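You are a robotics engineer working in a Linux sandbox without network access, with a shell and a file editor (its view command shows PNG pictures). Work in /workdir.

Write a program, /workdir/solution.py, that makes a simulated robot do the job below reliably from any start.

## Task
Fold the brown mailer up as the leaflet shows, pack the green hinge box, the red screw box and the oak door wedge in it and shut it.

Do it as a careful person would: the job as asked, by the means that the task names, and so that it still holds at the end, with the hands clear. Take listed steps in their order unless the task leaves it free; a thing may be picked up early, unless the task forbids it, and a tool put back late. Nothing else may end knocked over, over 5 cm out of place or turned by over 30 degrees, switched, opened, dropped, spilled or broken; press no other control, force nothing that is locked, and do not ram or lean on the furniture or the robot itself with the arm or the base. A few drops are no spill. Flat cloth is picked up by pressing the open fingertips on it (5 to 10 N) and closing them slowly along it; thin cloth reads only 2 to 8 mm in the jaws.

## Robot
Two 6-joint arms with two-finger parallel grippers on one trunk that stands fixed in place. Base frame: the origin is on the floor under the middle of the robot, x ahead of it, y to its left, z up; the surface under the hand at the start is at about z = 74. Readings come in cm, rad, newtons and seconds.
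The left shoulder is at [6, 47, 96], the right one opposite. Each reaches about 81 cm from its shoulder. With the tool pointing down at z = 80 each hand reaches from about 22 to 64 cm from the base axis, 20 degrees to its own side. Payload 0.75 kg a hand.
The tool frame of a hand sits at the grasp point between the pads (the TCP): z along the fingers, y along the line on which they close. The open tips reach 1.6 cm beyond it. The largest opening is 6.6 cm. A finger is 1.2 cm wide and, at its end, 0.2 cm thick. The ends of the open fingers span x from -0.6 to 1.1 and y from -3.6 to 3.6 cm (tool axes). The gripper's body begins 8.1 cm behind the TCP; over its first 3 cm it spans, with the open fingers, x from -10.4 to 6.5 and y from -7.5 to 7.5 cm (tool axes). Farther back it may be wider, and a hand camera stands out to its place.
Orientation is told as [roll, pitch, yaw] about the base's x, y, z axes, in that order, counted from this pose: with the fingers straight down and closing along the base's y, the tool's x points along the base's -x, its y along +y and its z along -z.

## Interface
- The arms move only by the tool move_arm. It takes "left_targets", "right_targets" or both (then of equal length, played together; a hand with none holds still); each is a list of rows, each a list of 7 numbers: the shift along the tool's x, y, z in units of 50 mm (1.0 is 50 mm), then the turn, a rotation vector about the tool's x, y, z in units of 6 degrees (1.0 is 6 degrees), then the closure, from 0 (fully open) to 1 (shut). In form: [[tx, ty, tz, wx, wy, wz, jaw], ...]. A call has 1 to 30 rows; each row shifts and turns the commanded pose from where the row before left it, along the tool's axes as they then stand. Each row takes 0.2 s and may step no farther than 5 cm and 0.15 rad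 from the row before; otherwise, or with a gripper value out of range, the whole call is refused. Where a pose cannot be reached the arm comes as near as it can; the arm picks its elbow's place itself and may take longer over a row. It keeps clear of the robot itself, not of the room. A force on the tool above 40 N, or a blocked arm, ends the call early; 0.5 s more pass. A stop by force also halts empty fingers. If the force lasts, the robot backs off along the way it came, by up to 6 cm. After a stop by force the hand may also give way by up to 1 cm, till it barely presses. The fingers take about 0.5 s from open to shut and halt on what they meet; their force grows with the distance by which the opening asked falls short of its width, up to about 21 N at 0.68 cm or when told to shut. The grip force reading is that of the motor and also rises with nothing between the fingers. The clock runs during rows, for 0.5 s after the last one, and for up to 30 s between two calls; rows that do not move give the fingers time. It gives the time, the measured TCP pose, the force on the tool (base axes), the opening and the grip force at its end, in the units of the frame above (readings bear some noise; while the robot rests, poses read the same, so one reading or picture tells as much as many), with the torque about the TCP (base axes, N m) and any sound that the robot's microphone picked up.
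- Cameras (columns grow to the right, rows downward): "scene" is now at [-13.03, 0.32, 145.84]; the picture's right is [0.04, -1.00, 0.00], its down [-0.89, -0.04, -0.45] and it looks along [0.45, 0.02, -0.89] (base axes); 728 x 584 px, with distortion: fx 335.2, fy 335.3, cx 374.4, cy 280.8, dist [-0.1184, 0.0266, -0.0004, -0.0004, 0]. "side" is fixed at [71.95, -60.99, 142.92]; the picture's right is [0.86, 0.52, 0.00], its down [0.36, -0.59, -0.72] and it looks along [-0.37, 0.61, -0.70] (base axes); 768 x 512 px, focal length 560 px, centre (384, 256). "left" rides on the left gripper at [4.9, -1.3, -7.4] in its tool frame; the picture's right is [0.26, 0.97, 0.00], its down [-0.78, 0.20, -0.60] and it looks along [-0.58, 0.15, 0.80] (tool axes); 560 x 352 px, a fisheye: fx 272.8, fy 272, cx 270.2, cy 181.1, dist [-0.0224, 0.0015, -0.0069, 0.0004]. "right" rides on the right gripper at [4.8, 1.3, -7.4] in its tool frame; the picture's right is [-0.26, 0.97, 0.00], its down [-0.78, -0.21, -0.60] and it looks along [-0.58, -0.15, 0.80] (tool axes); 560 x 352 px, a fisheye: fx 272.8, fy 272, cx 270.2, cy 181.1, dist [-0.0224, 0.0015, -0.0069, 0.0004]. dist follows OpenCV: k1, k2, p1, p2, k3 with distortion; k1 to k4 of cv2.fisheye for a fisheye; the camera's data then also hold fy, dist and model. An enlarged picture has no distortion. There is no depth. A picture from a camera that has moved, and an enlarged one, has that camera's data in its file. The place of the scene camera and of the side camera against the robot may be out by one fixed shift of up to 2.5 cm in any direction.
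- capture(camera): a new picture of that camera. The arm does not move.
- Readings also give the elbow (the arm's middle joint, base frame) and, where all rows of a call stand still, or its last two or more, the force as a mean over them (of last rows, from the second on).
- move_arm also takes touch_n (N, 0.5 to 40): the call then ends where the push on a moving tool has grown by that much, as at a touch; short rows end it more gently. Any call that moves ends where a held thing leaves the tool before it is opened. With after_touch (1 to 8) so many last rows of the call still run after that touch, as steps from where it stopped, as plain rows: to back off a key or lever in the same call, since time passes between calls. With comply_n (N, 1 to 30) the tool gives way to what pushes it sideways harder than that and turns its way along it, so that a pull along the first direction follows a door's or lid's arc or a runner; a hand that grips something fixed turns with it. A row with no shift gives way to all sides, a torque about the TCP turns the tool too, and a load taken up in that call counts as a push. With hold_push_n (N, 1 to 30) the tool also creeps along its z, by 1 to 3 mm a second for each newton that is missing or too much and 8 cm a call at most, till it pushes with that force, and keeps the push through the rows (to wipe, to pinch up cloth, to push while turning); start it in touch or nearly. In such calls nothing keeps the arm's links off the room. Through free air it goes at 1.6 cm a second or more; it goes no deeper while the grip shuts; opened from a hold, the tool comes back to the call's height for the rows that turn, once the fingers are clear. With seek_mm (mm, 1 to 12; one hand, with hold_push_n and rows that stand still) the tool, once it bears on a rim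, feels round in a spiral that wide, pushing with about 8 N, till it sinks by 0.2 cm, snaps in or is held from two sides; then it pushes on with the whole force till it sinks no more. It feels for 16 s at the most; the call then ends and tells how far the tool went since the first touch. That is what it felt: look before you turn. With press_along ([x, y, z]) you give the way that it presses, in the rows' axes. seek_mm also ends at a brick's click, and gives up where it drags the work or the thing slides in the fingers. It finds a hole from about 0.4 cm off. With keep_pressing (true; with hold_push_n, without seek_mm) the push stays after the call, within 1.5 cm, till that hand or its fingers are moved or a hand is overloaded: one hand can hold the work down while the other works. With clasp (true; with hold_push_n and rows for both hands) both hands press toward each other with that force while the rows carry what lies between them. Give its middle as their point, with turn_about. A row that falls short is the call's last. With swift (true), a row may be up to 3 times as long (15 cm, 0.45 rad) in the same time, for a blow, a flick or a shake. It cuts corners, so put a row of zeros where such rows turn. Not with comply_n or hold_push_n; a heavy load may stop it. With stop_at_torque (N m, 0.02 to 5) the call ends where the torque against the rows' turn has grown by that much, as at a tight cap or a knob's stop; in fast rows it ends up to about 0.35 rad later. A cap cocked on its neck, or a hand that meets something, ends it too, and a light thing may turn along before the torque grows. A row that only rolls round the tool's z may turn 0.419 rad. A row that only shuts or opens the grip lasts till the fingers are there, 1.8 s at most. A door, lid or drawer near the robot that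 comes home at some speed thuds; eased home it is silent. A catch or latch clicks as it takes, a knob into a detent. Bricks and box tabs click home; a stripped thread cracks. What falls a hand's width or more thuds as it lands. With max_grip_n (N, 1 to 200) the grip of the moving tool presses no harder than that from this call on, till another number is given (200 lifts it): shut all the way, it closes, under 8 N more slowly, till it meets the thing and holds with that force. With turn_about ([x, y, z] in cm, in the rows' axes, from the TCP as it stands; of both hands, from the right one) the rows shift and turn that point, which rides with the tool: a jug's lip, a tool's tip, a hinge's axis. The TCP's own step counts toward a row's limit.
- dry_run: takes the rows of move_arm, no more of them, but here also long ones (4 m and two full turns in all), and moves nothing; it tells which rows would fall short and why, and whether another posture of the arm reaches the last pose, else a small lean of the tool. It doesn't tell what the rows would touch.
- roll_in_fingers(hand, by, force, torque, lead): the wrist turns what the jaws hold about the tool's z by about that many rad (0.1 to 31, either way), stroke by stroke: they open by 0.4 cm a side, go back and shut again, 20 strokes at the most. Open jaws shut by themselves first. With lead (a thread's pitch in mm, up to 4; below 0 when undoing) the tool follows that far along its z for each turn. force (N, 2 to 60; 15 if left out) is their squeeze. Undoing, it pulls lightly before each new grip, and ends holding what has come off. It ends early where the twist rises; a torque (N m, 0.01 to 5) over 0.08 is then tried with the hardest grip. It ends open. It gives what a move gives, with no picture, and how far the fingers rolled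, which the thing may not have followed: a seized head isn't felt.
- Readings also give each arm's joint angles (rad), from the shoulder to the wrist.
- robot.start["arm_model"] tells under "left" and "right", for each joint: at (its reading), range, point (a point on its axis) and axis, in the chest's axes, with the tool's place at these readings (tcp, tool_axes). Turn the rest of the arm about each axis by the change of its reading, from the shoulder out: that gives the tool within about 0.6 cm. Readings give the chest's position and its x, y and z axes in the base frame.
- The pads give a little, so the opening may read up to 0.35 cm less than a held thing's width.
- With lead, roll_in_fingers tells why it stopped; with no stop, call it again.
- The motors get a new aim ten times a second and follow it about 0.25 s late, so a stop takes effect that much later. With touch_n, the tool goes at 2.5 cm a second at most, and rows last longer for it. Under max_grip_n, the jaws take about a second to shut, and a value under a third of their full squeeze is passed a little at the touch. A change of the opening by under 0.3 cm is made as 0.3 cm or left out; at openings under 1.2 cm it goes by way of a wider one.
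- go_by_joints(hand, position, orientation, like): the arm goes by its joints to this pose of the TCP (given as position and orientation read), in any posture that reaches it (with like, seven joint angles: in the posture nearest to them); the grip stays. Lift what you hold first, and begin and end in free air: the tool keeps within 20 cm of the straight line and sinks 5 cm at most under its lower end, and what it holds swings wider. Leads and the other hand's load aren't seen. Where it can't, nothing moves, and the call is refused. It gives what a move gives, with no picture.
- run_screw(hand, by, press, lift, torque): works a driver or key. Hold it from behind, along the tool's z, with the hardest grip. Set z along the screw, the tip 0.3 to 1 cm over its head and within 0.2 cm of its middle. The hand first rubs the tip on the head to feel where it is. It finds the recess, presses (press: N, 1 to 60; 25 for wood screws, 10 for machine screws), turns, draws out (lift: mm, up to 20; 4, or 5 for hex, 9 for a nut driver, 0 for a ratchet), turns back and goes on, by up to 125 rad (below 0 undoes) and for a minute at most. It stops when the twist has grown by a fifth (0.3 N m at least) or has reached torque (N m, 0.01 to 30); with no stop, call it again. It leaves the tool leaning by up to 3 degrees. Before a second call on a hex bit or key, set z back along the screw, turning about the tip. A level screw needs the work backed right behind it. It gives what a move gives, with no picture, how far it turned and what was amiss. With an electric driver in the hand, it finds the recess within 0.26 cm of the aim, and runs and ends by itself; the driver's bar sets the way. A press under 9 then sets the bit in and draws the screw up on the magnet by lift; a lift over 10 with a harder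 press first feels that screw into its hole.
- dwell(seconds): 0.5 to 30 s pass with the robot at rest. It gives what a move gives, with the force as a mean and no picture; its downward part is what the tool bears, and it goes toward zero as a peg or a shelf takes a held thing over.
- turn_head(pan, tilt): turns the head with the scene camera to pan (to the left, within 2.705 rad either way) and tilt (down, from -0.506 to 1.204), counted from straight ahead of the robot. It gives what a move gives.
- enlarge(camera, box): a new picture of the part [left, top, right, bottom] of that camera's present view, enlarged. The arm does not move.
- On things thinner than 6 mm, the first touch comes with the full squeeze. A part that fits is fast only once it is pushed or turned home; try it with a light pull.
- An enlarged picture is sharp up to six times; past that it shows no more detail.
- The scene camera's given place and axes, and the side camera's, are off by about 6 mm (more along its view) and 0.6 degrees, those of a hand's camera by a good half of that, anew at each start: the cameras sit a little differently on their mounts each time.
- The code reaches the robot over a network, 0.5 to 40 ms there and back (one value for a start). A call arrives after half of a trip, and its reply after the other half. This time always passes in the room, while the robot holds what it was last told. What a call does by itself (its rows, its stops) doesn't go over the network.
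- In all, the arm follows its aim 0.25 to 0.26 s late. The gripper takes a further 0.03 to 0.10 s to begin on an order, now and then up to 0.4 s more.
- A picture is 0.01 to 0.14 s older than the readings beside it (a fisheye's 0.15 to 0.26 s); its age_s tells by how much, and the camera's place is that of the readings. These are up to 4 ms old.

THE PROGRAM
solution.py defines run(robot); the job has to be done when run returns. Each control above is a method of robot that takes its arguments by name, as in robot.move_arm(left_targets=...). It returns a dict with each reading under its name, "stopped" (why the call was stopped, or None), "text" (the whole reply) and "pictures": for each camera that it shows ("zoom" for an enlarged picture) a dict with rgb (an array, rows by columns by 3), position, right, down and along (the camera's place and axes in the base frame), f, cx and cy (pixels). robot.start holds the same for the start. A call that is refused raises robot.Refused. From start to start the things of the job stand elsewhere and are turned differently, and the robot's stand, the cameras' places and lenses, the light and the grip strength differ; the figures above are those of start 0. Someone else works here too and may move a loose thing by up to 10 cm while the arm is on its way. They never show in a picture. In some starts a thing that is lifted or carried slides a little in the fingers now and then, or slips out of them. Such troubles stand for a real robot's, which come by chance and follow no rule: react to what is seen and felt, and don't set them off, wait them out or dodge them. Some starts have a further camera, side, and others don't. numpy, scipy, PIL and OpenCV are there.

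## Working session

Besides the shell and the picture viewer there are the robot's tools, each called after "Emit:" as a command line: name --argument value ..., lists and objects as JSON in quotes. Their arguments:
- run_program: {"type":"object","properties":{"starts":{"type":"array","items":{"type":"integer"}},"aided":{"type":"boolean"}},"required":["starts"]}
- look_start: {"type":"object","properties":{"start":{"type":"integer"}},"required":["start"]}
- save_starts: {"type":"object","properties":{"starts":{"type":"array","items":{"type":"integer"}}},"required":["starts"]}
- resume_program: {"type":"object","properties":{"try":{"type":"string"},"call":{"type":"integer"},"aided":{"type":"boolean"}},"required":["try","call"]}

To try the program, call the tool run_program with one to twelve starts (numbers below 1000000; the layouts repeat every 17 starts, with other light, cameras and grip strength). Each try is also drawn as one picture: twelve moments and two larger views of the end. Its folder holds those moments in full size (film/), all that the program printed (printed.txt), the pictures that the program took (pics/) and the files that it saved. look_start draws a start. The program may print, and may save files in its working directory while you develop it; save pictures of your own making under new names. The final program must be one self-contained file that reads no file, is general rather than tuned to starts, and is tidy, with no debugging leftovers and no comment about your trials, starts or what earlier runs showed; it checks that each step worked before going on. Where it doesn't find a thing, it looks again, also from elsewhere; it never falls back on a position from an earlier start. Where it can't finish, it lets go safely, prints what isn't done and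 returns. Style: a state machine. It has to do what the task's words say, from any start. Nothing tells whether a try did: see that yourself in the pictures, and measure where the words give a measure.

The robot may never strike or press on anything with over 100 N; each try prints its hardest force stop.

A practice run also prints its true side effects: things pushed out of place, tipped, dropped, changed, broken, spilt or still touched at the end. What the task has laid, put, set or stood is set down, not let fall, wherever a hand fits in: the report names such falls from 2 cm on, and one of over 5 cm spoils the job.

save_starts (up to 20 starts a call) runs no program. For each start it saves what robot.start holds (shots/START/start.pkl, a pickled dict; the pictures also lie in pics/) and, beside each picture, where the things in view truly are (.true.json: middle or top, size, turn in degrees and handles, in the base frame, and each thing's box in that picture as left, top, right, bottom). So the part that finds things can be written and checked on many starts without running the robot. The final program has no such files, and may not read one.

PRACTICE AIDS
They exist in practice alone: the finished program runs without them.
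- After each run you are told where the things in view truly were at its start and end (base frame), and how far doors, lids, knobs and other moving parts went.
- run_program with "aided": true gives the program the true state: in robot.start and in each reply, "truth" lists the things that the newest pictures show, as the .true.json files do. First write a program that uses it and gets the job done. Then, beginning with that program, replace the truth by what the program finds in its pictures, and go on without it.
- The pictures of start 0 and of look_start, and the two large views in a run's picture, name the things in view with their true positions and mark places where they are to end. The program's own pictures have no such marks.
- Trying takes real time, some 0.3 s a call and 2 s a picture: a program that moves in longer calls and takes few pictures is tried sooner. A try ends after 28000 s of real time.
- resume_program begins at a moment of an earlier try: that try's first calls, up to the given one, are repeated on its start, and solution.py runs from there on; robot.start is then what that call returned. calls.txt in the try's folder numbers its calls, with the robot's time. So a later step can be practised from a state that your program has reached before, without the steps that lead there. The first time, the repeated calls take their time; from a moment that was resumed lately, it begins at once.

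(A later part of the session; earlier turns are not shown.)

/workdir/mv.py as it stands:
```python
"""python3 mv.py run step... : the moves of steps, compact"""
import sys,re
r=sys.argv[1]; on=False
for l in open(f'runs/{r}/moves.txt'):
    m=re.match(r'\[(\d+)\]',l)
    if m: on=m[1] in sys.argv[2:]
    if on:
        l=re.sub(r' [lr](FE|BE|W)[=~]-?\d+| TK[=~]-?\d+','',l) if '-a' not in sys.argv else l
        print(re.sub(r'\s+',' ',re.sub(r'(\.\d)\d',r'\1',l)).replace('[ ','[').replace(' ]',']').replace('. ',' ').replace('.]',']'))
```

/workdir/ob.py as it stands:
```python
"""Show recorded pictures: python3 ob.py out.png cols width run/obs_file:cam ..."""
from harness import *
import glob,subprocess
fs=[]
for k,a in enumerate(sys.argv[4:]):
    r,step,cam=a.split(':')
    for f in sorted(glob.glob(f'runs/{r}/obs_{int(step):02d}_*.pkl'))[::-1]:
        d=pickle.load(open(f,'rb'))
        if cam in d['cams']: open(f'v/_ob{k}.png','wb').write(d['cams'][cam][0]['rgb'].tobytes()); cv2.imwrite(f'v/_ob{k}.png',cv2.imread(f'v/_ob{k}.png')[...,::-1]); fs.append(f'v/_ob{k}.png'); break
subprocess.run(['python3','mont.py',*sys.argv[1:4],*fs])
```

```bash
cd /workdir && ls runs/081_start25/pics | tail -28; cat mont.py
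```

```text
136_right.json
136_right.png
137_zoom.json
137_zoom.png
141_left.json
141_left.png
149_left.json
149_left.png
150_right.json
150_right.png
151_zoom.json
151_zoom.png
154_left.json
154_left.png
162_left.json
162_left.png
163_right.json
163_right.png
164_zoom.json
164_zoom.png
168_left.json
168_left.png
175_left.json
175_left.png
176_right.json
176_right.png
177_zoom.json
177_zoom.png
import sys,cv2,numpy as np
def mont(files,out,cols=2,w=700):
    ims=[]
    for f in files:
        i=cv2.imread(f) if isinstance(f,str) else f
        i=cv2.resize(i,(w,int(i.shape[0]*w/i.shape[1])),interpolation=cv2.INTER_AREA if i.shape[1]>w else cv2.INTER_CUBIC)
        if isinstance(f,str): cv2.putText(i,f.split('/')[-1][:-4],(4,16),0,0.5,(0,0,255),1)
        ims.append(i)
    rows=[]
    for k in range(0,len(ims),cols):
        r=ims[k:k+cols]; h=max(i.shape[0] for i in r)
        r=[np.vstack([i,np.zeros((h-i.shape[0],w,3),np.uint8)]) for i in r]
        while len(r)<cols: r.append(np.zeros((h,w,3),np.uint8))
        rows.append(np.hstack(r))
    cv2.imwrite(out,np.vstack(rows))
if __name__=='__main__':
    mont(sys.argv[4:],sys.argv[1],int(sys.argv[2]),int(sys.argv[3]))
```

```bash
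cd /workdir && ls runs/081_start25/pics | grep png | tr '\n' ' '; python3 mont.py v/a.png 2 560 runs/081_start25/pics/{141_left,154_left,168_left}.png $(ls runs/081_start25/pics/*scene.png | tail -1)
```

```text
000_left.png 000_right.png 000_scene.png 000_side.png 004_scene.png 005_zoom.png 009_left.png 012_left.png 016_left.png 020_left.png 024_left.png 027_left.png 031_left.png 035_left.png 039_left.png 042_left.png 046_left.png 050_left.png 055_right.png 058_right.png 062_right.png 066_right.png 070_right.png 073_right.png 077_right.png 081_right.png 085_right.png 088_right.png 092_right.png 095_right.png 098_scene.png 099_zoom.png 100_zoom.png 102_scene.png 104_scene.png 107_left.png 108_right.png 109_zoom.png 113_left.png 121_left.png 122_right.png 123_zoom.png 127_left.png 135_left.png 136_right.png 137_zoom.png 141_left.png 149_left.png 150_right.png 151_zoom.png 154_left.png 162_left.png 163_right.png 164_zoom.png 168_left.png 175_left.png 176_right.png 177_zoom.png 
```

View /workdir/v/a.png

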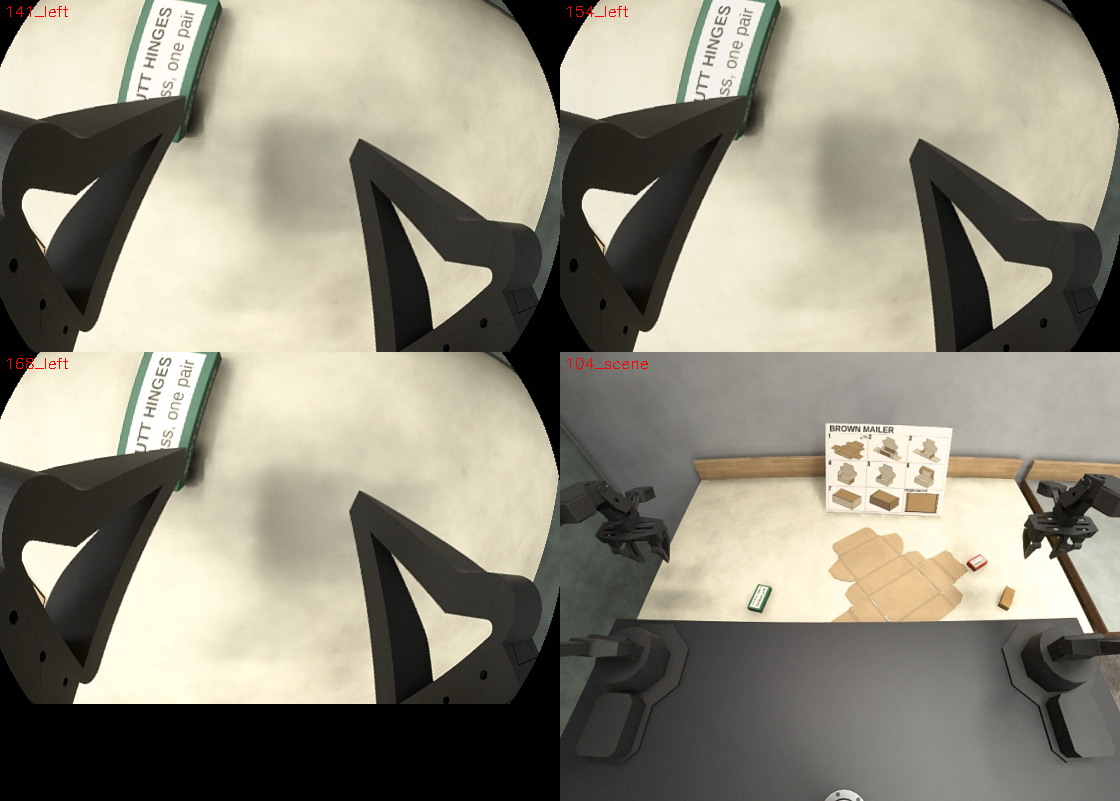

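```bash
cd /workdir && for r in 081_start{30,17,22,32,18} 075_start{10,2}; do echo == $r; grep -B0 -A1 "left the tool" runs/$r/log.txt | grep '^\[' | cut -d' ' -f3 | sort | uniq -c | tr '\n' ' '; echo; done; cat runs/081_start22/log.txt | sed -n 1,16p | cut -c1-130; python3 mv.py 081_start30 33 35 36 | cut -c1-260
```

```text
== 081_start30

== 081_start17

== 081_start22

== 081_start32

== 081_start18

== 075_start10

== 075_start2

[0] @0 survey t5: B=0 lid=0 F=0 lO=0 lI=0 rO=0 rI=0 lFE=0 lBE=0 lW=0 rFE=0 rBE=0 rW=0 TK=0  |[30.0, -5.9, 0] -79 t0
  cal [0.37 0.22 0.47] [-0.2 -0.1  0.  -1.1  0.7  1.8] [ 0.8  0.1  0.1 -0.7 -2.9 -1.1]
[1] @4 calibrate t129: B=-0 lid=0 F=-1 lO=-0 lI=-0 rO=-0 rI=-0 lFE=-0 lBE=-1 lW=-1 rFE=-0 rBE=-1 rW=-1 TK=-1  |[30.2, -6.8, 0] -79
  item green hinge box [-0.06  0.08  0.53]
set_aside: the jaws missed the green hinge box
[2] @89 set_aside green hinge box t147: B=-0 lid=1 F=-1 lO=-0 lI=-0 rO=-0 rI=-0 lFE=-1 lBE=-1 lW=-1 rFE=-1 rBE=-1 rW=-1 TK=-1  |[3
  item green hinge box [ 0.1   0.18 -0.47]
  item green hinge box [-0.18  0.06  1.53]
[3] @104 set_aside green hinge box t180: B=-1 lid=1 F=-2 lO=-1 lI=0 rO=-1 rI=1 lFE=-1 lBE=-1 lW=-1 rFE=-1 rBE=-1 rW=-1 TK=-2  |[30
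  item oak door wedge [ 0.12  0.04 -0.47]
[4] @128 set_aside oak door wedge t212: B=-0 lid=1 F=-1 lO=-0 lI=0 rO=-1 rI=0 lFE=-0 lBE=-0 lW=-0 rFE=-0 rBE=-1 rW=-0 TK=-2  |[30.
[5] @149 place_blank t231: B=-0 lid=1 F=0 lO=0 lI=-0 rO=0 rI=0 lFE=-0 lBE=1 lW=-0 rFE=0 rBE=-0 rW=-0 TK=-1  |[33.5, -0.2, 0] -87 t
[6] @163 lift_wing t263: B=-1 lid=2 F=0 lO=0 lI=-0 rO=-0 rI=1 lFE=-0 lBE=1 lW=16 rFE=0 rBE=0 rW=-0 TK=-3  |[33.5, -0.1, 0] -87 t0
[7] @180 raise_lid t316: B=50 lid=1 F=1 lO=1 lI=-0 rO=0 rI=0 lFE=-0 lBE=-0 lW=-3 rFE=0 rBE=-0 rW=1 TK=10  |[33.1, -0.3, 0] -85 t0
[8] @202 slide_blank  t332: B=47 lid=0 F=1 lO=0 lI=0 rO=-0 rI=1 lFE=0 lBE=-0 lW=-5 rFE=1 rBE=0 rW=0 TK=-9  |[39.1, 0.4, 0] -87 t0
[9] @215 fold_back_wall t379: B=86 lid=-23 F=1 lO=0 lI=0 rO=0 rI=0 lFE=-0 lBE=-16 lW=2 rFE=-0 rBE=-19 rW=0 TK=3  |[38.8, 0.5, 0] -
[33] crease_tuck_flap @622 
 625 r[8.9 2.4 6.8]<[8.8 2.4 6.7] F[0 1 27] w3.4 B=91 F=90 lid=33 rI=92 rT=88 |[35.9, -1.2, 74.1] -89 t0 
 627 l[6.9 -3.9 16.8]<[6.4 -4.1 16.5] F[18 -8 10] w5.9 B=90 F~90 lid=34 rI=92 rT=88 |[36.2, -1.1, 74.6] -91 t3 
 628 l[7.3 -3.0 17.1]<[6.4 -4.1 16.5] F[16 -4 10] w0.0 B=88 F~90 lid=43 rI=92 rT=88 |[36.1, -1.3, 74.5] -90 t2 
[35] tuck_in @654 
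 657 r[8.9 2.6 6.9]<[8.8 2.4 6.7] F[2 -1 29] w3.4 B=90 F=90 lT~88 lid=36 rI=92 rT=88 |[36.4, -1.2, 74.1] -90 t0 
 659 l[0.7 -5.4 15.1]<[1 -4.8 15.4] F[5 -3 1] w3.9 B=90 F=90 lT~88 lid=37 rI=92 rT=88 |[36.4, -1.2, 74.1] -90 t0 
 660 l[0.1 -6.6 6.4]<[1 -4.6 7.0] F[3 -5 6] w3.2 B~90 F=90 lT~88 lid=83 rI=92 rT=88 |[38.4, -0.6, 74.2] -101 t0 
 662 l[-1.3 -11.2 10.3]<[1 -9.2 10.9] F[-6 2 -3] w3.2 B=90 F=90 lT~88 lid=70 rI=92 rT=88 |[38.5, -0.6, 74.1] -101 t0 
 663 r[16.0 3.4 9.6]<[15.8 2.3 10] F[-4 3 -2] w3.4 B~90 F=90 lT~88 lid=68 rI=92 rT=88 |[38.5, -0.6, 74.1] -101 t0 
[36] tuck_in @673 
 676 r[8.9 2.6 6.8]<[8.8 2.4 6.7] F[-2 2 25] w3.4 B=90 F=90 lT~88 lid=60 rI=92 rT=88 |[38.5, -0.6, 74.1] -101 t0 
 678 l[0.8 -7.8 9.2]<[1 -7.6 9.3] F[7 -6 3] w4.7 B=90 F=90 lT~88 lid=61 rI=92 rT=88 |[38.5, -0.6, 74.1] -101 t0 
 679 l[1.1 -4.3 6.8]<[1 -4.6 7.0] F[-3 -3 4] w3.3 B~90 F=90 lT=88 lid=74 rI=92 rT=88 |[38.5, -0.6, 74.1] -102 t0 
 681 l[1.3 -8.8 10.5]<[1 -9.2 10.9] F[-5 2 -3] w3.5 B=90 F=90 lT~88 lid=74 rI=92 rT=88 |[38.5, -0.5, 74.1] -102 t0 
 682 r[16.1 2.4 9.8]<[16.0 2.4 10] F[-4 2 -2] w3.4 B~90 F=90 lT=88 lid=74 rI=92 rT=88 |[38.5, -0.5, 74.1] -102 t0 
```

```bash
cd /workdir && python3 mv.py 081_start30 32 34 37 | cut -c1-200; python3 mv.py 081_start17 30 31 32 | cut -c1-200; python3 ob.py v/a.png 3 480 081_start30:32:left 081_start30:34:left 081_start30:35:left 081_start30:32:scene 081_start30:34:scene 081_start30:35:scene
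```

```text
[32] fold_wings @606 
 609 l[11.5 6.2 13.1]<[11.2 6.0 13.6] F[-4 8 -1] w1.4 r[11.4 6.3 13.1]<[11.2 6.1 13.6] F[-5 9 -1] w1.4 B~89 F~89 lid=-13 rT=88 |[38.6, 0.0, 74.1] -89 t0 
 610 l[11.5 6.1 13.2]<[11.2 6.0 13.6] F[-4 6 -0] w0.2 r[11.4 6.1 13.1]<[11.2 6.1 13.6] F[-4 6 0] w0.2 B~89 F~89 lid=-7 rT=88 |[38.7, 0.0, 74.1] -89 t0 
 612 l[8.4 -0.5 11.0]<[8.3 -0.5 11.0] F[-2 1 2] w0.1 r[8.4 -0.7 10.8]<[8.3 -0.5 11.0] F[-2 2 2] w0.1 B~89 F~89 lid=29 rT=88 |[39.0, 0.0, 74.3] -88 t2 
 613 l[8.4 -1.5 8.1]<[8.3 -1.9 7.8] F[2 0 2] w0.2 r[8.4 -1.6 7.8]<[8.3 -1.9 7.8] F[3 -1 4] w0.2 B~89 F~89 lid~29 rT=88 |[35.9, -1.5, 74.1] -89 t0 
 615 l[8.4 -1.2 9.4]<[8.4 -1.5 9.3] F[-4 2 -1] w0.1 r[8.5 -1.2 9.1]<[8.4 -1.5 9.3] F[-5 1 -4] w0.1 B~89 F~89 lid~29 rI=92 rT=88 |[35.9, -1.3, 74.1] -90 t0 
 616 l[8.4 -1.4 9.2]<[8.4 -1.5 9.3] F[-4 1 -3] w2.1 r[8.9 -1 9.0]<[8.4 -1.5 9.3] F[-3 -1 -3] w2.1 B~89 F~89 lid~29 rI=92 rT=88 |[35.9, -1.3, 74.1] -90 t0 
 617 l[13.2 -6.2 13.8]<[13.1 -6.7 13.9] F[-4 1 -3] w2.1 r[13.3 -6.1 13.9]<[13.1 -6.7 13.9] F[-4 0 -3] w2.1 B~89 F~89 lid~29 rI=92 rT=88 |[35.9, -1.3, 74.1] -90 t0 
[34] crease_tuck_flap @637 
 640 r[9.0 2.6 6.8]<[8.8 2.4 6.7] F[1 1 27] w3.4 B=90 F=90 lid=32 rI=92 rT=88 |[36.2, -1.2, 74.1] -90 t0 
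 642 l[6.3 -3.4 16.9]<[6.4 -3.3 17.2] F[3 -1 1] w5.9 B=90 F~90 lid=32 rI=92 rT=88 |[36.2, -1.2, 74.1] -90 t0 
 643 l[6.3 -3.2 16.9]<[6.4 -3.3 17.2] F[4 -2 5] w0.1 B=90 F~90 lid=40 rI=92 rT=88 |[36.2, -1.2, 74.1] -90 t0 
 644 l[6.2 -4.0 12.2]<[6.4 -3.1 12.6] F[7 -7 5] w0.2 B~90 F~90 lid~40 rI=92 rT=88 |[36.3, -1.2, 74.2] -91 t0 
 646 l[6.3 -4.6 14.8]<[6.4 -4.2 15.2] F[-1 3 -1] w0.2 B=90 F~90 lid=44 rI=92 rT=88 |[36.4, -1.2, 74.2] -91 t0 
 648 l[15.1 -4.8 15.3]<[15.4 -4.2 15.2] F[-1 3 -4] w2.4 B=90 F=90 lT=88 lid=43 rI=92 rT=88 |[36.4, -1.2, 74.1] -91 t0 
 649 r[16 2.1 9.5]<[15.8 2.3 10] F[-4 3 -2] w3.4 B~90 F~90 lT=88 lid~43 rI=92 rT=88 |[36.4, -1.2, 74.1] -91 t0 
[37] press_lid @687 
 690 r[8.8 2.5 6.8]<[8.8 2.4 6.7] F[1 1 25] w3.4 B~90 F=90 lT=88 lid=74 rI=92 rT=88 |[38.6, -0.5, 74.1] -102 t0 
 692 l[1.4 -3.3 6.4]<[1 -3.6 6.1] F[5 -5 20] w0.0 B~90 F=89 lT=88 lid=92 rI=92 rT=88 |[38.6, -0.5, 74.1] -102 t0 
 693 r[15.8 2.4 9.8]<[15.9 2.3 10] F[-5 4 -1] w3.4 B=91 F=89 lT=88 lid=92 rI~92 rT=88 |[38.6, -0.5, 74.1] -102 t0 
 695 l[1.3 -3.3 9.9]<[1 -3.6 10.4] F[1 1 -3] w0.0 B~91 F=89 lT=88 lid=92 rI=92 rT=88 |[38.7, -0.5, 74.1] -102 t0 
[30] fold_wings @567 
 570 l[11.5 5.9 13.2]<[11.2 5.8 13.6] F[-6 8 -1] w1.4 r[11.2 6.4 12.9]<[11.2 6.1 13.6] F[-5 7 -1] w1.5 B~89 F~89 lid=-13 rI=92 rT=88 |[39.5, 0.3, 74.2] -90 t0 
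 571 l[11.6 5.8 13.2]<[11.2 5.8 13.6] F[-3 5 0] w0.2 r[11.2 6.2 12.9]<[11.2 6.1 13.6] F[-2 4 1] w0.1 B~89 F~89 lT=88 lid=-6 rI=92 rT=87 |[39.6, 0.2, 74.2] -90 t0 
 573 l[8.2 -1.1 10.9]<[8.3 -0.5 11.0] F[-0 0 1] w0.2 r[8.6 -0.4 10.9]<[8.3 -0.5 11.0] F[-2 0 4] w0.2 B~89 F~89 lT=88 lid=28 rI=92 rT=87 |[39.8, 0.4, 74.4] -91 t2 
 574 l[8.4 -1.8 7.7]<[8.3 -1.9 7.8] F[3 -1 1] w0.2 r[8.6 -1.3 7.9]<[8.3 -1.9 7.8] F[4 -1 7] w0.2 B~89 F~89 lT=88 lid~28 rI=92 rT=87 |[36.8, -1.0, 74.1] -90 t0 
 576 l[8.5 -1.4 9.1]<[8.4 -1.5 9.3] F[-5 1 -6] w0.1 r[8.6 -0.9 9.2]<[8.4 -1.5 9.3] F[-3 1 -2] w0.1 B~89 F~89 lT=88 lid~28 rI=92 rT=87 |[36.6, -1.0, 74.2] -90 t0 
 577 l[8.5 -1.4 9.1]<[8.4 -1.5 9.3] F[1 -1 -0] w2.1 r[8.6 -1.1 9.0]<[8.4 -1.5 9.3] F[-4 -0 -3] w2.1 B~89 F~89 lT=88 lid~28 rI=92 rT=87 |[36.6, -1.0, 74.1] -90 t0 
 578 l[13.2 -6.4 13.9]<[13.1 -6.7 13.9] F[-4 0 -3] w2.1 r[13.2 -6.2 13.9]<[13.1 -6.7 13.9] F[-4 0 -2] w2.1 B~89 F~89 lT=88 lid~28 rI=92 rT=87 |[36.6, -1.0, 74.1] -90 t0 
[31] crease_tuck_flap @583 
 586 r[9.1 2.2 6.6]<[8.8 2.4 6.7] F[3 -1 26] w3.4 B=91 F=90 lT=88 lid=42 rI=92 rT=87 |[36.6, -1.0, 74.1] -90 t0 
 588 l[6.5 -3.9 16.2]<[6.4 -3.9 16.7] F[3 -2 2] w5.9 B=91 F~90 lT=88 lid=41 rI=92 rT=87 |[36.6, -1.0, 74.1] -90 t0 
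 589 l[6.4 -3.7 16.1]<[6.4 -3.9 16.7] F[4 -1 3] w0.2 B=91 F~90 lT=88 lid=43 rI=92 rT=87 |[36.6, -1.0, 74.1] -90 t0 
 590 l[6.4 -4.3 11.4]<[6.4 -3.6 11.8] F[8 -9 5] w0.2 B~91 F~90 lT=88 lid~43 rI=92 rT=87 |[36.7, -1.0, 74.2] -90 t0 
 592 l[6.5 -4.9 13.8]<[6.4 -4.9 14.3] F[-5 5 0] w0.1 B~91 F~90 lT=88 lid=47 rI=92 rT=87 |[36.7, -1.0, 74.1] -90 t0 
 594 l[15.2 -5.3 14.0]<[15.4 -4.9 14.3] F[-1 1 -4] w2.5 B=91 F=90 lT=88 lid=41 rI=92 rT=87 |[36.7, -1.0, 74.1] -90 t0 
 595 r[15.9 2.1 9.6]<[15.8 2.3 10] F[-4 4 -1] w3.5 B~91 F~90 lT=88 lid~41 rI=92 rT=87 |[36.7, -1.0, 74.1] -90 t0 
[32] tuck_in @600 
 603 r[9.1 2.5 6.7]<[8.8 2.4 6.7] F[-0 3 22] w3.5 B=91 F=90 lT~88 lid=35 rI=92 rT=87 |[36.7, -0.8, 74.1] -90 t0 
 605 l[0.7 -5.1 14.4]<[1 -4.8 15.2] F[1 -0 3] w4.2 B=91 F=90 lT~88 lid=38 rI=92 rT=87 |[36.7, -0.8, 74.1] -90 t0 
 606 l[1.1 -4.5 6.6]<[1 -4.6 7.0] F[-3 -3 5] w3.3 B~91 F=90 lT=88 lid=73 rI=92 rT=87 |[36.7, -0.8, 74.1] -91 t0 
 608 l[1.3 -9.2 10.0]<[1 -9.2 10.9] F[-5 0 -2] w3.5 B=91 F=90 lT~88 lid=73 rI=92 rT=87 |[36.7, -0.8, 74.1] -91 t0 
 609 r[15.6 2.1 9.9]<[16.0 2.4 10] F[-2 4 -2] w3.5 B~91 F=90 lT=88 lid=73 rI=92 rT=87 |[36.7, -0.8, 74.1] -91 t0 
```

View /workdir/v/a.png

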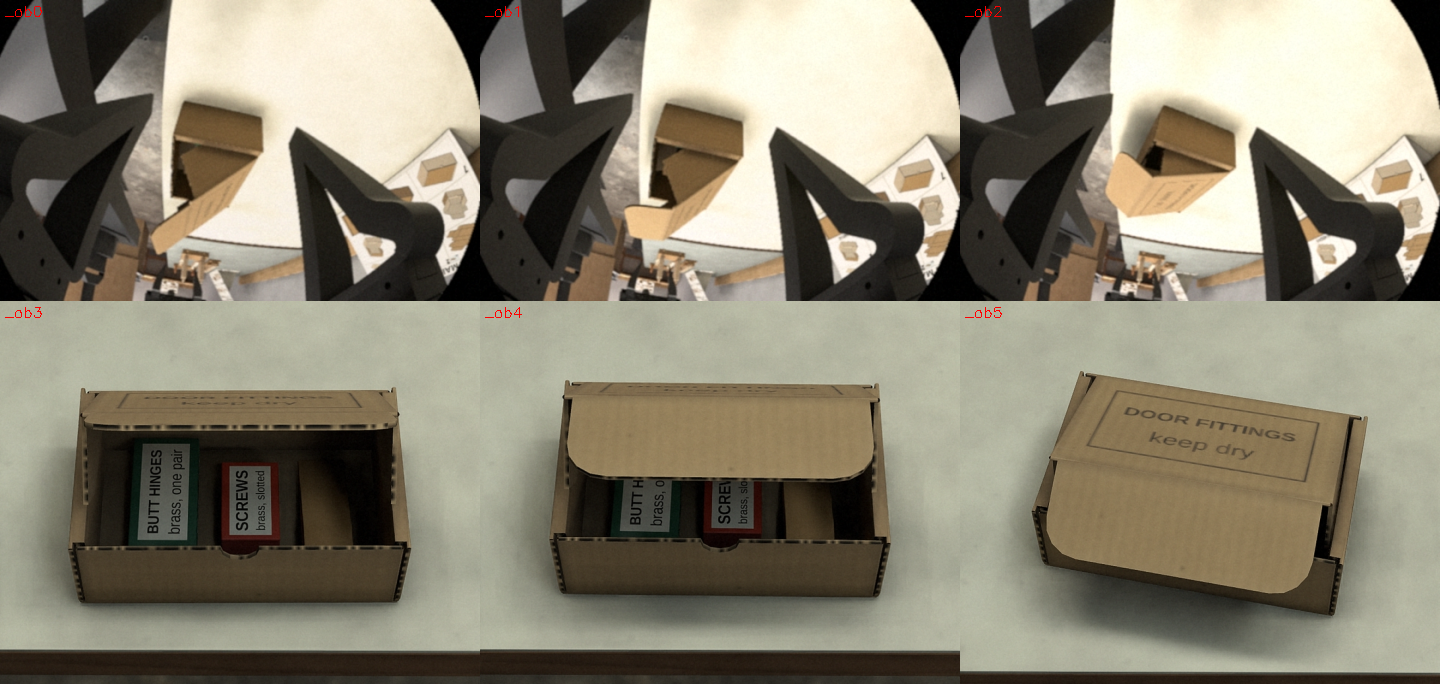

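```bash
cd /workdir && cat src/p4b_folds.py; sed -n 76,210p src/p4_eyes.py
```

```text
# --------------------------------------------------------------------------
# Seeing how the mailer is folded
# --------------------------------------------------------------------------

CELL = 0.4          # the size of the cells in which pictures are judged
BEARINGS = 6        # how many directions of an edge are told apart
FLAT_CORNER, FLAT_SCALE = vec(-24, -13), 10


def line_marks():
    """Points on the cut edges and the creases, and points a little further along them."""
    marks, ways = rim_marks(0.38, False)
    keep = np.ones(len(ways), bool)
    for panel in list(PANELS.values())[1:]:
        on_crease = np.linalg.norm(np.cross(marks.points - panel.point, panel.axis), axis=1) < 0.05
        keep &= ~(on_crease & (marks.panels == list(PANELS).index(panel.parent)))
    return (Marks((marks.points + ahead * ways)[keep], marks.panels[keep]) for ahead in (0, 0.1))


def flat_map():
    """The number of the panel at each point of the flat blank."""
    numbers = np.full((43 * FLAT_SCALE, 48 * FLAT_SCALE), 255, np.uint8)
    for k, panel in enumerate(PANELS.values()):
        cv2.fillPoly(numbers, [((panel.outline[:, :2] - FLAT_CORNER) * FLAT_SCALE).astype(np.int32)], k)
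    return numbers


LINES, LINES_AHEAD = line_marks()
FLAT_MAP = flat_map()


def in_sight(points, eye, mailer):
    """Which points no panel hides from an eye."""
    turns, shifts = mailer.placing
    flat = (np.vstack([points, eye]) - shifts[:, None]) @ turns - vec(*FLAT_CORNER, CARD / 2)
    panel, point = np.nonzero(flat[:, :-1, 2] * np.sign(flat[:, -1:, 2]) < -0.1)
    far, near = flat[panel, point], flat[panel, -1]
    crossing = (far + (near - far) * (far[:, 2] / (far[:, 2] - near[:, 2]))[:, None])[:, :2] * FLAT_SCALE
    x, y = np.clip(crossing, 0, np.subtract(FLAT_MAP.shape[::-1], 1)).astype(int).T
    return np.bincount(point[FLAT_MAP[y, x] == panel], minlength=len(points)) == 0


class View(Match):
    """A picture of the mailer that also shows its edges where card lies before card."""

    def __init__(self, camera, mailer):
        super().__init__(camera.picture, CELL * camera.picture["f"] / np.linalg.norm(camera.place - mailer.origin - 3 * UP))
        self.camera = camera
        rows, columns = self.evidence.shape
        light = cv2.resize(self.light, (3 * columns, 3 * rows), interpolation=cv2.INTER_AREA)
        dx, dy = (cv2.Sobel(light, -1, *order) / 8 for order in ((1, 0), (0, 1)))
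        self.lines = []
        for angle in np.arange(BEARINGS) * 180 / BEARINGS:
            across = np.abs(dy * cos(angle) - dx * sin(angle)) - 0.7 * np.abs(dx * cos(angle) + dy * sin(angle))
            self.lines.append(cv2.dilate(np.clip(across / 0.05, 0, 1), np.ones((3, 3)))[1::3, 1::3])
        self.lines = np.array(self.lines) - 0.4

    def outline(self, mailer):
        """Cells with an edge less cells without one, where the mailer's edges should show."""
        points = LINES.placed(mailer)
        seen = in_sight(points, self.camera.place, mailer)
        here, ahead = self.camera.project(points[seen]), self.camera.project(LINES_AHEAD.placed(mailer)[seen])
        bearing = np.round(np.arctan2(*(ahead - here).T[::-1]) / np.pi * BEARINGS) % BEARINGS
        cells = np.c_[bearing, (here[:, ::-1] + 0.5) // self.shrink].astype(int)
        cells = cells[((cells >= 0) & (cells < self.lines.shape)).all(1)]
        return self.lines.ravel()[np.unique(np.ravel_multi_index(cells.T, self.lines.shape))].sum()

    def score(self, mailer):
        return self.overlap(self.camera, mailer) + 2 * self.outline(mailer)


# The folds that are searched together, and the angles tried for each; a side's two upper creases bend alike.
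SEARCHES = [{"back wall": range(0, 101, 12), "lid": range(-24, 97, 12)}, {"front wall": range(0, 101, 10)},
            *({f"{hand} outer wall": range(0, 91, 15), f"{hand} inner wall": range(0, 91, 10)} for hand in HANDS),
            *({f"{hand} {panel}": range(-40, 141, 10)} for hand in HANDS for panel in ("front ear", "back ear", "lid wing")),
            {"tuck flap": range(-20, 121, 10)}]
FOLDS = [name for search in SEARCHES for name in search]
STEPS = np.diag([0.5, 0.5, 2] + [6.0] * len(FOLDS))


def mailer_of(x):
    folds = dict(zip(FOLDS, x[3:]))
    return Mailer(*x[:3], folds | {f"{hand} wall top": folds[f"{hand} inner wall"] for hand in HANDS})


def unknowns_of(mailer):
    folds = mailer.folds | {f"{hand} inner wall": mailer.roll(hand) / 2 for hand in HANDS}
    return vec(mailer.x, mailer.y, mailer.yaw, *(folds[name] for name in FOLDS))


def polish(views, x, looseness):
    """Unknowns brought onto the edges of the silhouette, the folds being more or less loose."""
    models = {view: lambda trial, view=view: (view.camera, mailer_of(trial)) for view in views}
    return refine(models, x, STEPS.diagonal() * np.r_[1, 1, 1, looseness], (12, 7, 4))[0]


def fit_place(view, mailer):
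    """The mailer moved to where a view shows it."""
    x = climb(lambda trial: view.score(mailer_of(trial)), unknowns_of(mailer), STEPS[:3] * 8, 4)
    return mailer.moved_to(Place(*polish([view], x, np.full(len(FOLDS), 0.15))[:3]))


def fit_mailer(views, expected, fixed):
    """The mailer that best explains some views; fixed folds, and those they don't show, stay as expected."""
    def score(trial):
        mailer = mailer_of(trial)
        return sum(view.score(mailer) for view in views) - 1.2 * np.minimum(np.abs(trial - guess)[3:], 40).sum()

    guess, free = unknowns_of(expected), ~np.isin(FOLDS, fixed)
    x = climb(score, guess, STEPS[:3] * 8)
    for _ in range(3):
        start = x
        for search in SEARCHES:
            names = [name for name in search if name not in fixed]
            angles = list(itertools.product(*(search[name] for name in names)))
            trials = np.tile(x, (len(angles), 1))
            trials[:, [3 + FOLDS.index(name) for name in names]] = angles
            x = max(x, *trials, key=score)
        x = climb(score, x, STEPS[np.r_[True, True, True, free]], 1)
        fine = polish(views, x, np.where(free, 1, 0.001))
        x = fine if score(fine) > score(x) - 300 else x
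        as_expected = np.abs(x - start)[3:].max() < 13 and np.abs(x - guess)[:2].max() < 0.7
        if as_expected or score(x) < score(start) + 50:
            break
    return mailer_of(x)
    return np.array(points), np.array(directions)


class Marks:
    """Points fixed to the panels of the blank."""

    def __init__(self, points, panels):
        self.points, self.panels = points, panels

    def placed(self, mailer):
        turns, shifts = mailer.placing
        return np.einsum("nij,nj->ni", turns[self.panels], self.points) + shifts[self.panels]


def rim_marks(step, corners):
    rims = [rim(panel.outline, step, corners) for panel in PANELS.values()]
    panels = np.concatenate([np.full(len(points), k) for k, (points, _) in enumerate(rims)])
    return Marks(np.vstack([points for points, _ in rims]), panels), np.vstack([way for _, way in rims])


CORNERS, _ = rim_marks(3.0, True)
EDGE_POINTS, EDGE_WAYS = rim_marks(0.45, False)
FACES = vec(0, 0, -CARD / 2), vec(0, 0, CARD / 2)


def silhouette(camera, mailer, shape, shrink=1, layers=(0,)):
    """The pixels that the mailer covers in a picture shrunk by a factor."""
    mask = np.zeros(shape, np.uint8)
    ends = np.flatnonzero(np.diff(CORNERS.panels)) + 1
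    for layer in layers:
        pixels = camera.project(Marks(CORNERS.points + layer, CORNERS.panels).placed(mailer))
        for polygon in np.split(np.round(((pixels + 0.5) / shrink - 0.5) * 16).astype(np.int32), ends):
            cv2.fillPoly(mask, [polygon], 1, shift=4)
    return mask


def climb(score, x, steps, halvings=2):
    """Improve x by ever finer steps: one for each of its values, or rows of them."""
    best, steps = score(x), np.array(np.diag(steps) if np.ndim(steps) == 1 else steps, float)
    for _ in range(halvings + 1):
        for _ in range(12):
            before = best
            for step in (*steps, *-steps):
                tried = score(x + step)
                if tried > best:
                    best, x = tried, x + step
            if best == before:
                break
        steps /= 2
    return x


class Match:
    """Fits a model to the card in one picture.

    A model is a function from a vector of unknowns to a camera and a mailer.
    """

    def __init__(self, picture, shrink=3):
        colours = Colours(picture["rgb"])
        self.card, self.table = colours.card.astype(np.float32), colours.table.astype(np.float32)
        self.blue, self.light = colours.blue, colours.light
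        self.shrink = shrink
        self.evidence = cv2.resize(self.card - self.table, None, fx=1 / shrink, fy=1 / shrink, interpolation=cv2.INTER_AREA)

    def overlap(self, camera, mailer):
        """Pixels of card less pixels of table where the mailer should be."""
        return float((self.evidence * silhouette(camera, mailer, self.evidence.shape, self.shrink)).sum())

    def contour(self, camera, mailer):
        """Marks on the border of the mailer's silhouette, their pixels and the outward direction there."""
        mask = silhouette(camera, mailer, self.card.shape, layers=(0, *FACES))
        mask = cv2.morphologyEx(mask, cv2.MORPH_CLOSE, np.ones((5, 5), np.uint8))
        points, panels = EDGE_POINTS.points, EDGE_POINTS.panels
        low, high, ahead = (camera.project(Marks(points + shift, panels).placed(mailer))
                            for shift in (*FACES, FACES[0] + 0.1 * EDGE_WAYS))
        normal = (ahead - low) @ [[0, 1], [-1, 0]]
        normal /= np.linalg.norm(normal, axis=1, keepdims=True) + 1e-9
        normal = np.vstack([normal, -normal])
        low, high, points, panels = (np.concatenate([part, part]) for part in (low, high, points, panels))
        upper = (((high - low) * normal).sum(1) > 0)[:, None]
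        pixels = np.where(upper, high, low)
        inside, near, far = (sample(mask, pixels + reach * normal) for reach in (-2, 2.5, 6))
        keep = (inside > 0.5) & (near < 0.5) & (far < 0.5)
        return Marks((points + np.where(upper, FACES[1], FACES[0]))[keep], panels[keep]), pixels[keep], normal[keep]

    def edges(self, pixels, normal, reach):
        """How far along each normal card gives way to table, and whether it does."""
        offsets = np.arange(-reach - 5, reach + 6)
        lines = pixels[:, None] + normal[:, None] * offsets[:, None]
        card, table, blue = (sample(image, lines) for image in (self.card, self.table, self.blue))
        count = 2 * reach + 1
        sides = sum(card[:, k:k + count] for k in range(4)) * sum(table[:, k:k + count] for k in range(7, 11)) / 16
        rise = blue[:, 2:] - blue[:, :-2]
        score = (sides > 0.45) * rise[:, 4:4 + count] / (1 + (offsets[5:-5] / reach) ** 2)
        rows, best = np.arange(len(score)), score.argmax(1)
        before, peak, after = (rise[rows, best + k] for k in (3, 4, 5))
        fraction = np.clip(0.5 * (before - after) / np.minimum(before - 2 * peak + after, -1e-6), -1, 1)
        return best - reach + fraction, score[rows, best] > 5

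    def misses(self, model, x, reach):
        """A function of the unknowns: by how many pixels the contour misses the edges that lie near it at x."""
        marks, pixels, normal = self.contour(*model(x))
        distance, found = self.edges(pixels, normal, reach)
        marks, normal = Marks(marks.points[found], marks.panels[found]), normal[found]
        edge = pixels[found] + normal * distance[found, None]

        def at(trial):
            camera, mailer = model(trial)
            miss = ((camera.project(marks.placed(mailer)) - edge) * normal).sum(1)
            return miss / np.sqrt(1 + np.abs(miss) * 4 / reach)

        return at

    def agreement(self, camera, mailer):
        """How many marks of the contour lie on an edge, and how many lie in plain card or table."""
        _, pixels, normal = self.contour(camera, mailer)
        distance, found = self.edges(pixels, normal, 3)
        hit = found & (np.abs(distance) < 2.5)
        wrong = (sample(self.card, pixels + 4 * normal) > 0.5) | (sample(self.table, pixels - 4 * normal) > 0.5)
        return int(hit.sum()), int((wrong & ~hit).sum())


def refine(models, x, spread, reaches, guess=None):
    """Bring contours onto edges, for a model to each match; gives the unknowns and their covariance.

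    They are taken to lie within about spread of the guess, or of where they start.
    """
    guess = x if guess is None else guess
    for reach in reaches:
        misses = [match.misses(model, x, reach) for match, model in models.items()]
        result = least_squares(lambda trial: np.concatenate([(trial - guess) / spread, *(at(trial) for at in misses)]),
                               x, x_scale=spread, max_nfev=6)
        x = result.x
    return x, np.linalg.inv(result.jac.T @ result.jac)
```

```bash
cd /workdir && python3 mv.py 081_start30 11 12 13 | cut -c1-190; python3 mv.py 081_start17 10 11 | cut -c1-190;  python3 mv.py 081_start22 10 | cut -c1-190
```

```text
[11] lift_front_wall @249 
 252 r[8.9 1.9 1.8]<[8.9 1.5 2.0] F[3 -4 2] w1.9 l[-4.1 -12.6 0.6]<[-4 -12.8 1] F[-0 0 2] w6.6 B=85 lid=-21 |[38.5, 0.4, 74.1] -86 t0 
 253 r[8.6 2.2 1.0]<[8.9 1.5 0.6] F[2 -3 9] w1.9 l[-3.9 -12.7 -0.8]<[-4 -12.8 -0.4] F[8 -4 6] w6.5 B=85 lid=-21 |[38.5, 0.4, 74.1] -86 t0 
 254 l[-3.9 -12.6 -0.8]<[-4 -12.8 -0.9] F[10 -5 11] w6.5 B=85 lid=-21 |[38.5, 0.4, 74.1] -86 t0 
 255 l[-3.9 -12.7 -0.9]<[-4 -12.8 -1.3] F[13 -5 15] w6.5 B=85 lid=-21 |[38.5, 0.3, 74.1] -86 t0 
[12] lift_front_wall @264 
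 267 r[8.7 1.8 1.8]<[8.9 1.5 2.0] F[3 -4 3] w1.9 l[-3.9 -12.6 0.6]<[-4 -12.8 1] F[2 -1 2] w6.6 B=85 lid=-21 |[38.6, 0.3, 74.1] -86 t0 
 268 r[8.5 2.3 1.1]<[8.9 1.5 0.6] F[5 -3 8] w1.9 l[-3.9 -12.6 -0.7]<[-4 -12.8 -0.4] F[3 -1 4] w6.6 B=85 lid=-21 |[38.6, 0.3, 74.1] -86 t0 
 269 l[-4 -12.5 -0.8]<[-4 -12.8 -0.9] F[9 -5 10] w6.5 B=85 lid=-21 |[38.6, 0.3, 74.1] -86 t0 
 270 l[-3.9 -12.5 -0.8]<[-4 -12.8 -1.3] F[14 -6 13] w6.5 B=85 lid=-21 |[38.6, 0.3, 74.1] -86 t0 
 271 r[8.5 1.5 1.0]<[8.9 1.5 1.1] F[-4 4 24] w1.9 B=85 lid=-21 |[38.6, 0.3, 74.1] -86 t0 
 273 l[-4 -11.8 -0.9]<[-4 -11.7 -0.8] F[3 -12 7] w6.6 r[8.6 1 1.0]<[8.9 1.5 1.1] F[-3 5 27] w2.0 B=84 lid=-21 |[38.6, 0.3, 74.1] -86 t0 
 274 l[-3.3 -11.1 2.6]<[-4 -8.0 4.7] F[18 -16 2] w6.6 B=84 F=24 lid=-21 rO=2 |[39.0, 0.1, 74.4] -87 t1 
 276 l[-3.6 -14.3 0.8]<[-4 -14.0 1.6] F[-8 2 -1] w6.6 r[8.5 0.8 1.0]<[8.9 1.5 1.1] F[3 -2 24] w1.9 B=84 F=12 lid=-21 |[39.4, 0.0, 74.1] -87 t0 
 277 r[10.3 1.1 2.2]<[10.9 1.5 2.6] F[-3 4 -3] w1.9 B=84 F=12 lid=-21 |[39.4, 0.0, 74.1] -87 t0 
[13] lift_front_wall @282 
 285 r[8.6 1.8 2.1]<[8.9 1.5 2.0] F[3 -4 3] w2.0 l[-3.8 -12.8 0.5]<[-4 -12.8 1] F[6 -2 2] w6.6 B=84 F=12 lid=-21 |[39.4, 0.0, 74.1] -87 t0 
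 286 r[8.4 2.1 1.0]<[8.9 1.5 0.6] F[2 -3 8] w2.0 l[-4 -12.7 -0.6]<[-4 -12.8 -0.4] F[7 -3 5] w6.6 B=84 F=10 lid=-21 |[39.4, 0.0, 74.1] -87 t0 
 287 l[-4.1 -12.6 -0.6]<[-4 -12.8 -0.9] F[10 -4 8] w6.5 B=84 F=9 lid=-21 |[39.4, 0.0, 74.1] -87 t0 
 288 l[-4.2 -12.5 -0.7]<[-4 -12.8 -1.3] F[10 -5 11] w6.5 B=84 F=7 lid=-21 |[39.4, 0.0, 74.1] -87 t0 
 289 r[8.5 1.2 0.9]<[8.9 1.5 1.0] F[-4 4 21] w2.0 B=84 F=7 lid=-21 |[39.4, 0.0, 74.1] -87 t0 
 291 l[-4.2 -12.5 -0.8]<[-4 -11.7 -0.7] F[3 -14 4] w6.6 r[8.5 0.7 1.0]<[8.9 1.5 1.0] F[-1 3 25] w2.0 B=84 F=7 lid=-21 |[39.4, 0.0, 74.1] -87 t0 
 292 l[-3.7 -10.8 2.7]<[-4 -8.0 4.8] F[15 -16 2] w6.6 B=83 F=29 lid=-21 |[40.2, -0.3, 74.2] -91 t0 
 294 l[-4.0 -14.4 0.8]<[-4 -14.0 1.7] F[-9 4 -2] w6.6 r[8.2 0.8 1.0]<[8.9 1.5 1.0] F[1 -2 23] w2.0 B=82 F=14 lid=-21 |[40.4, -0.4, 74.1] -91 t0 
 295 r[10.0 1.2 2.4]<[10.9 1.5 2.5] F[-4 5 -4] w2.0 B=82 F=14 lid=-21 |[40.4, -0.4, 74.1] -91 t0 
[10] lift_front_wall @234 
 237 r[8.9 2.0 2.0]<[8.9 1.5 2.0] F[2 -4 3] w1.9 l[-4.0 -13.0 0.4]<[-4 -12.8 1] F[-0 0 2] w6.6 B=84 lid=-22 |[39.2, 0.7, 74.1] -88 t0 
 238 r[8.7 2.4 0.9]<[8.9 1.5 0.6] F[3 -2 7] w1.9 l[-4.1 -12.9 0.1]<[-4 -12.8 -0.4] F[10 -4 18] w6.6 B=84 lid=-22 |[39.2, 0.8, 74.1] -88 t0 
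 239 r[8.7 2.7 0.9]<[8.9 1.5 0.1] F[5 -3 11] w1.9 B=84 lid=-22 |[39.2, 0.8, 74.1] -88 t0 
 240 r[8.7 1.7 0.8]<[8.9 1.5 0.9] F[-3 2 24] w1.9 B=84 lid=-22 |[39.2, 0.8, 74.1] -88 t0 
 242 l[-3.9 -11.9 0.1]<[-4 -11.7 0.1] F[7 -12 9] w6.6 r[8.6 0.9 0.8]<[8.9 1.5 0.9] F[-1 2 24] w2.0 B=84 lid=-21 |[39.3, 0.7, 74.1] -88 t0 
 243 l[-2.6 -6.7 4.2]<[-4 -8.0 5.7] F[9 -4 2] w6.6 B=84 F=7 lid=-21 |[40.0, 0.8, 74.1] -91 t0 
 245 l[-4.1 -14.3 1.6]<[-4 -14.0 2.6] F[-9 3 -3] w6.6 r[8.5 0.8 0.8]<[8.9 1.5 0.9] F[-1 -2 22] w1.9 B=84 F=7 lid=-21 |[40.0, 0.7, 74.1] -91 t0 
 246 r[10.7 1.6 2.2]<[10.9 1.5 2.4] F[-3 4 -4] w1.9 B=84 F=7 lid=-21 |[40.0, 0.7, 74.1] -91 t0 
[11] lift_front_wall @251 
 254 r[9.3 1.9 1.7]<[8.9 1.5 2.0] F[2 -4 3] w2.0 l[-3.7 -12.9 0.4]<[-4 -12.8 1] F[2 -0 1] w6.6 B=84 F=7 lid=-21 |[40.0, 0.7, 74.1] -91 t0 
 255 r[9.0 2.2 0.9]<[8.9 1.5 0.6] F[5 -3 8] w2.0 l[-4 -12.8 0.1]<[-4 -12.8 -0.4] F[11 -5 16] w6.6 B=82 F=7 lid=-21 |[40.0, 0.9, 74.1] -91 t0 
 256 r[9.1 1.5 0.8]<[8.9 1.5 0.9] F[-3 3 23] w2.0 B=82 F=7 lid=-21 |[40.0, 0.9, 74.2] -91 t0 
 258 l[-3.9 -11.7 0.1]<[-4 -11.7 0.1] F[1 -11 8] w6.6 r[9.1 0.8 0.8]<[9.1 1.4 0.9] F[-0 2 26] w2.0 B=82 F=7 lid=-21 |[40.2, 0.9, 74.2] -92 t0 
 259 l[-3.8 -9.6 4.1]<[-4 -8.0 5.8] F[8 -11 3] w6.6 B=82 F=51 lid=-21 |[40.5, 1.0, 74.2] -93 t0 
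 261 l[-4.1 -14.1 1.7]<[-4 -14.0 2.6] F[-7 3 -3] w6.6 r[9.2 0.7 0.8]<[9.1 1.4 0.9] F[3 -6 21] w1.9 B=82 F=28 lid=-21 |[40.5, 1.0, 74.2] -93 t0 
 262 r[11.3 1.1 2.2]<[11.1 1.4 2.4] F[-3 3 -4] w2.0 B=82 F=28 lid=-21 |[40.5, 1.0, 74.1] -92 t0 
[10] lift_front_wall @233 
 236 r[9.0 2.0 1.8]<[8.9 1.5 2.0] F[2 -4 3] w2.0 l[-4.1 -12.6 0.4]<[-4 -12.8 1] F[-1 0 2] w6.5 B=85 lid=-21 |[38.5, 0.2, 74.1] -87 t0 
 237 r[8.7 2.3 0.9]<[8.9 1.5 0.6] F[4 -4 8] w2.0 l[-4.0 -12.6 -0.0]<[-4 -12.8 -0.4] F[6 -2 14] w6.5 B=85 lid=-21 |[38.5, 0.2, 74.1] -87 t0 
 238 r[8.6 2.6 0.9]<[8.9 1.5 0.1] F[5 -3 12] w2.0 B=85 lid=-21 |[38.5, 0.2, 74.1] -87 t0 
 239 r[8.7 1.9 0.9]<[8.9 1.5 0.9] F[-2 5 25] w2.0 B=85 lid=-21 |[38.5, 0.2, 74.2] -87 t0 
 241 l[-4 -11.7 -0.0]<[-4 -11.7 -0.0] F[-3 -10 7] w6.6 r[8.7 1.3 0.9]<[8.9 1.5 0.9] F[-1 5 27] w2.0 B=84 lid=-21 |[38.5, 0.2, 74.2] -87 t0 
 242 l[-4.1 -10.8 3.3]<[-4 -8.0 5.5] F[15 -16 4] w6.6 B=84 F=34 lid=-21 rO=2 |[39.1, 0.4, 74.3] -89 t1 
 244 l[-4.3 -14.1 1.3]<[-4 -14.0 2.4] F[-10 4 -3] w6.5 r[8.7 1.0 0.9]<[8.9 1.5 0.9] F[-1 -1 24] w1.9 B=84 F=18 lid=-21 |[39.2, 0.3, 74.2] -89 t0 
 245 r[10.8 1.4 2.0]<[10.9 1.5 2.4] F[-3 4 -3] w2.0 B=84 F=18 lid=-21 |[39.2, 0.4, 74.1] -89 t0 
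```

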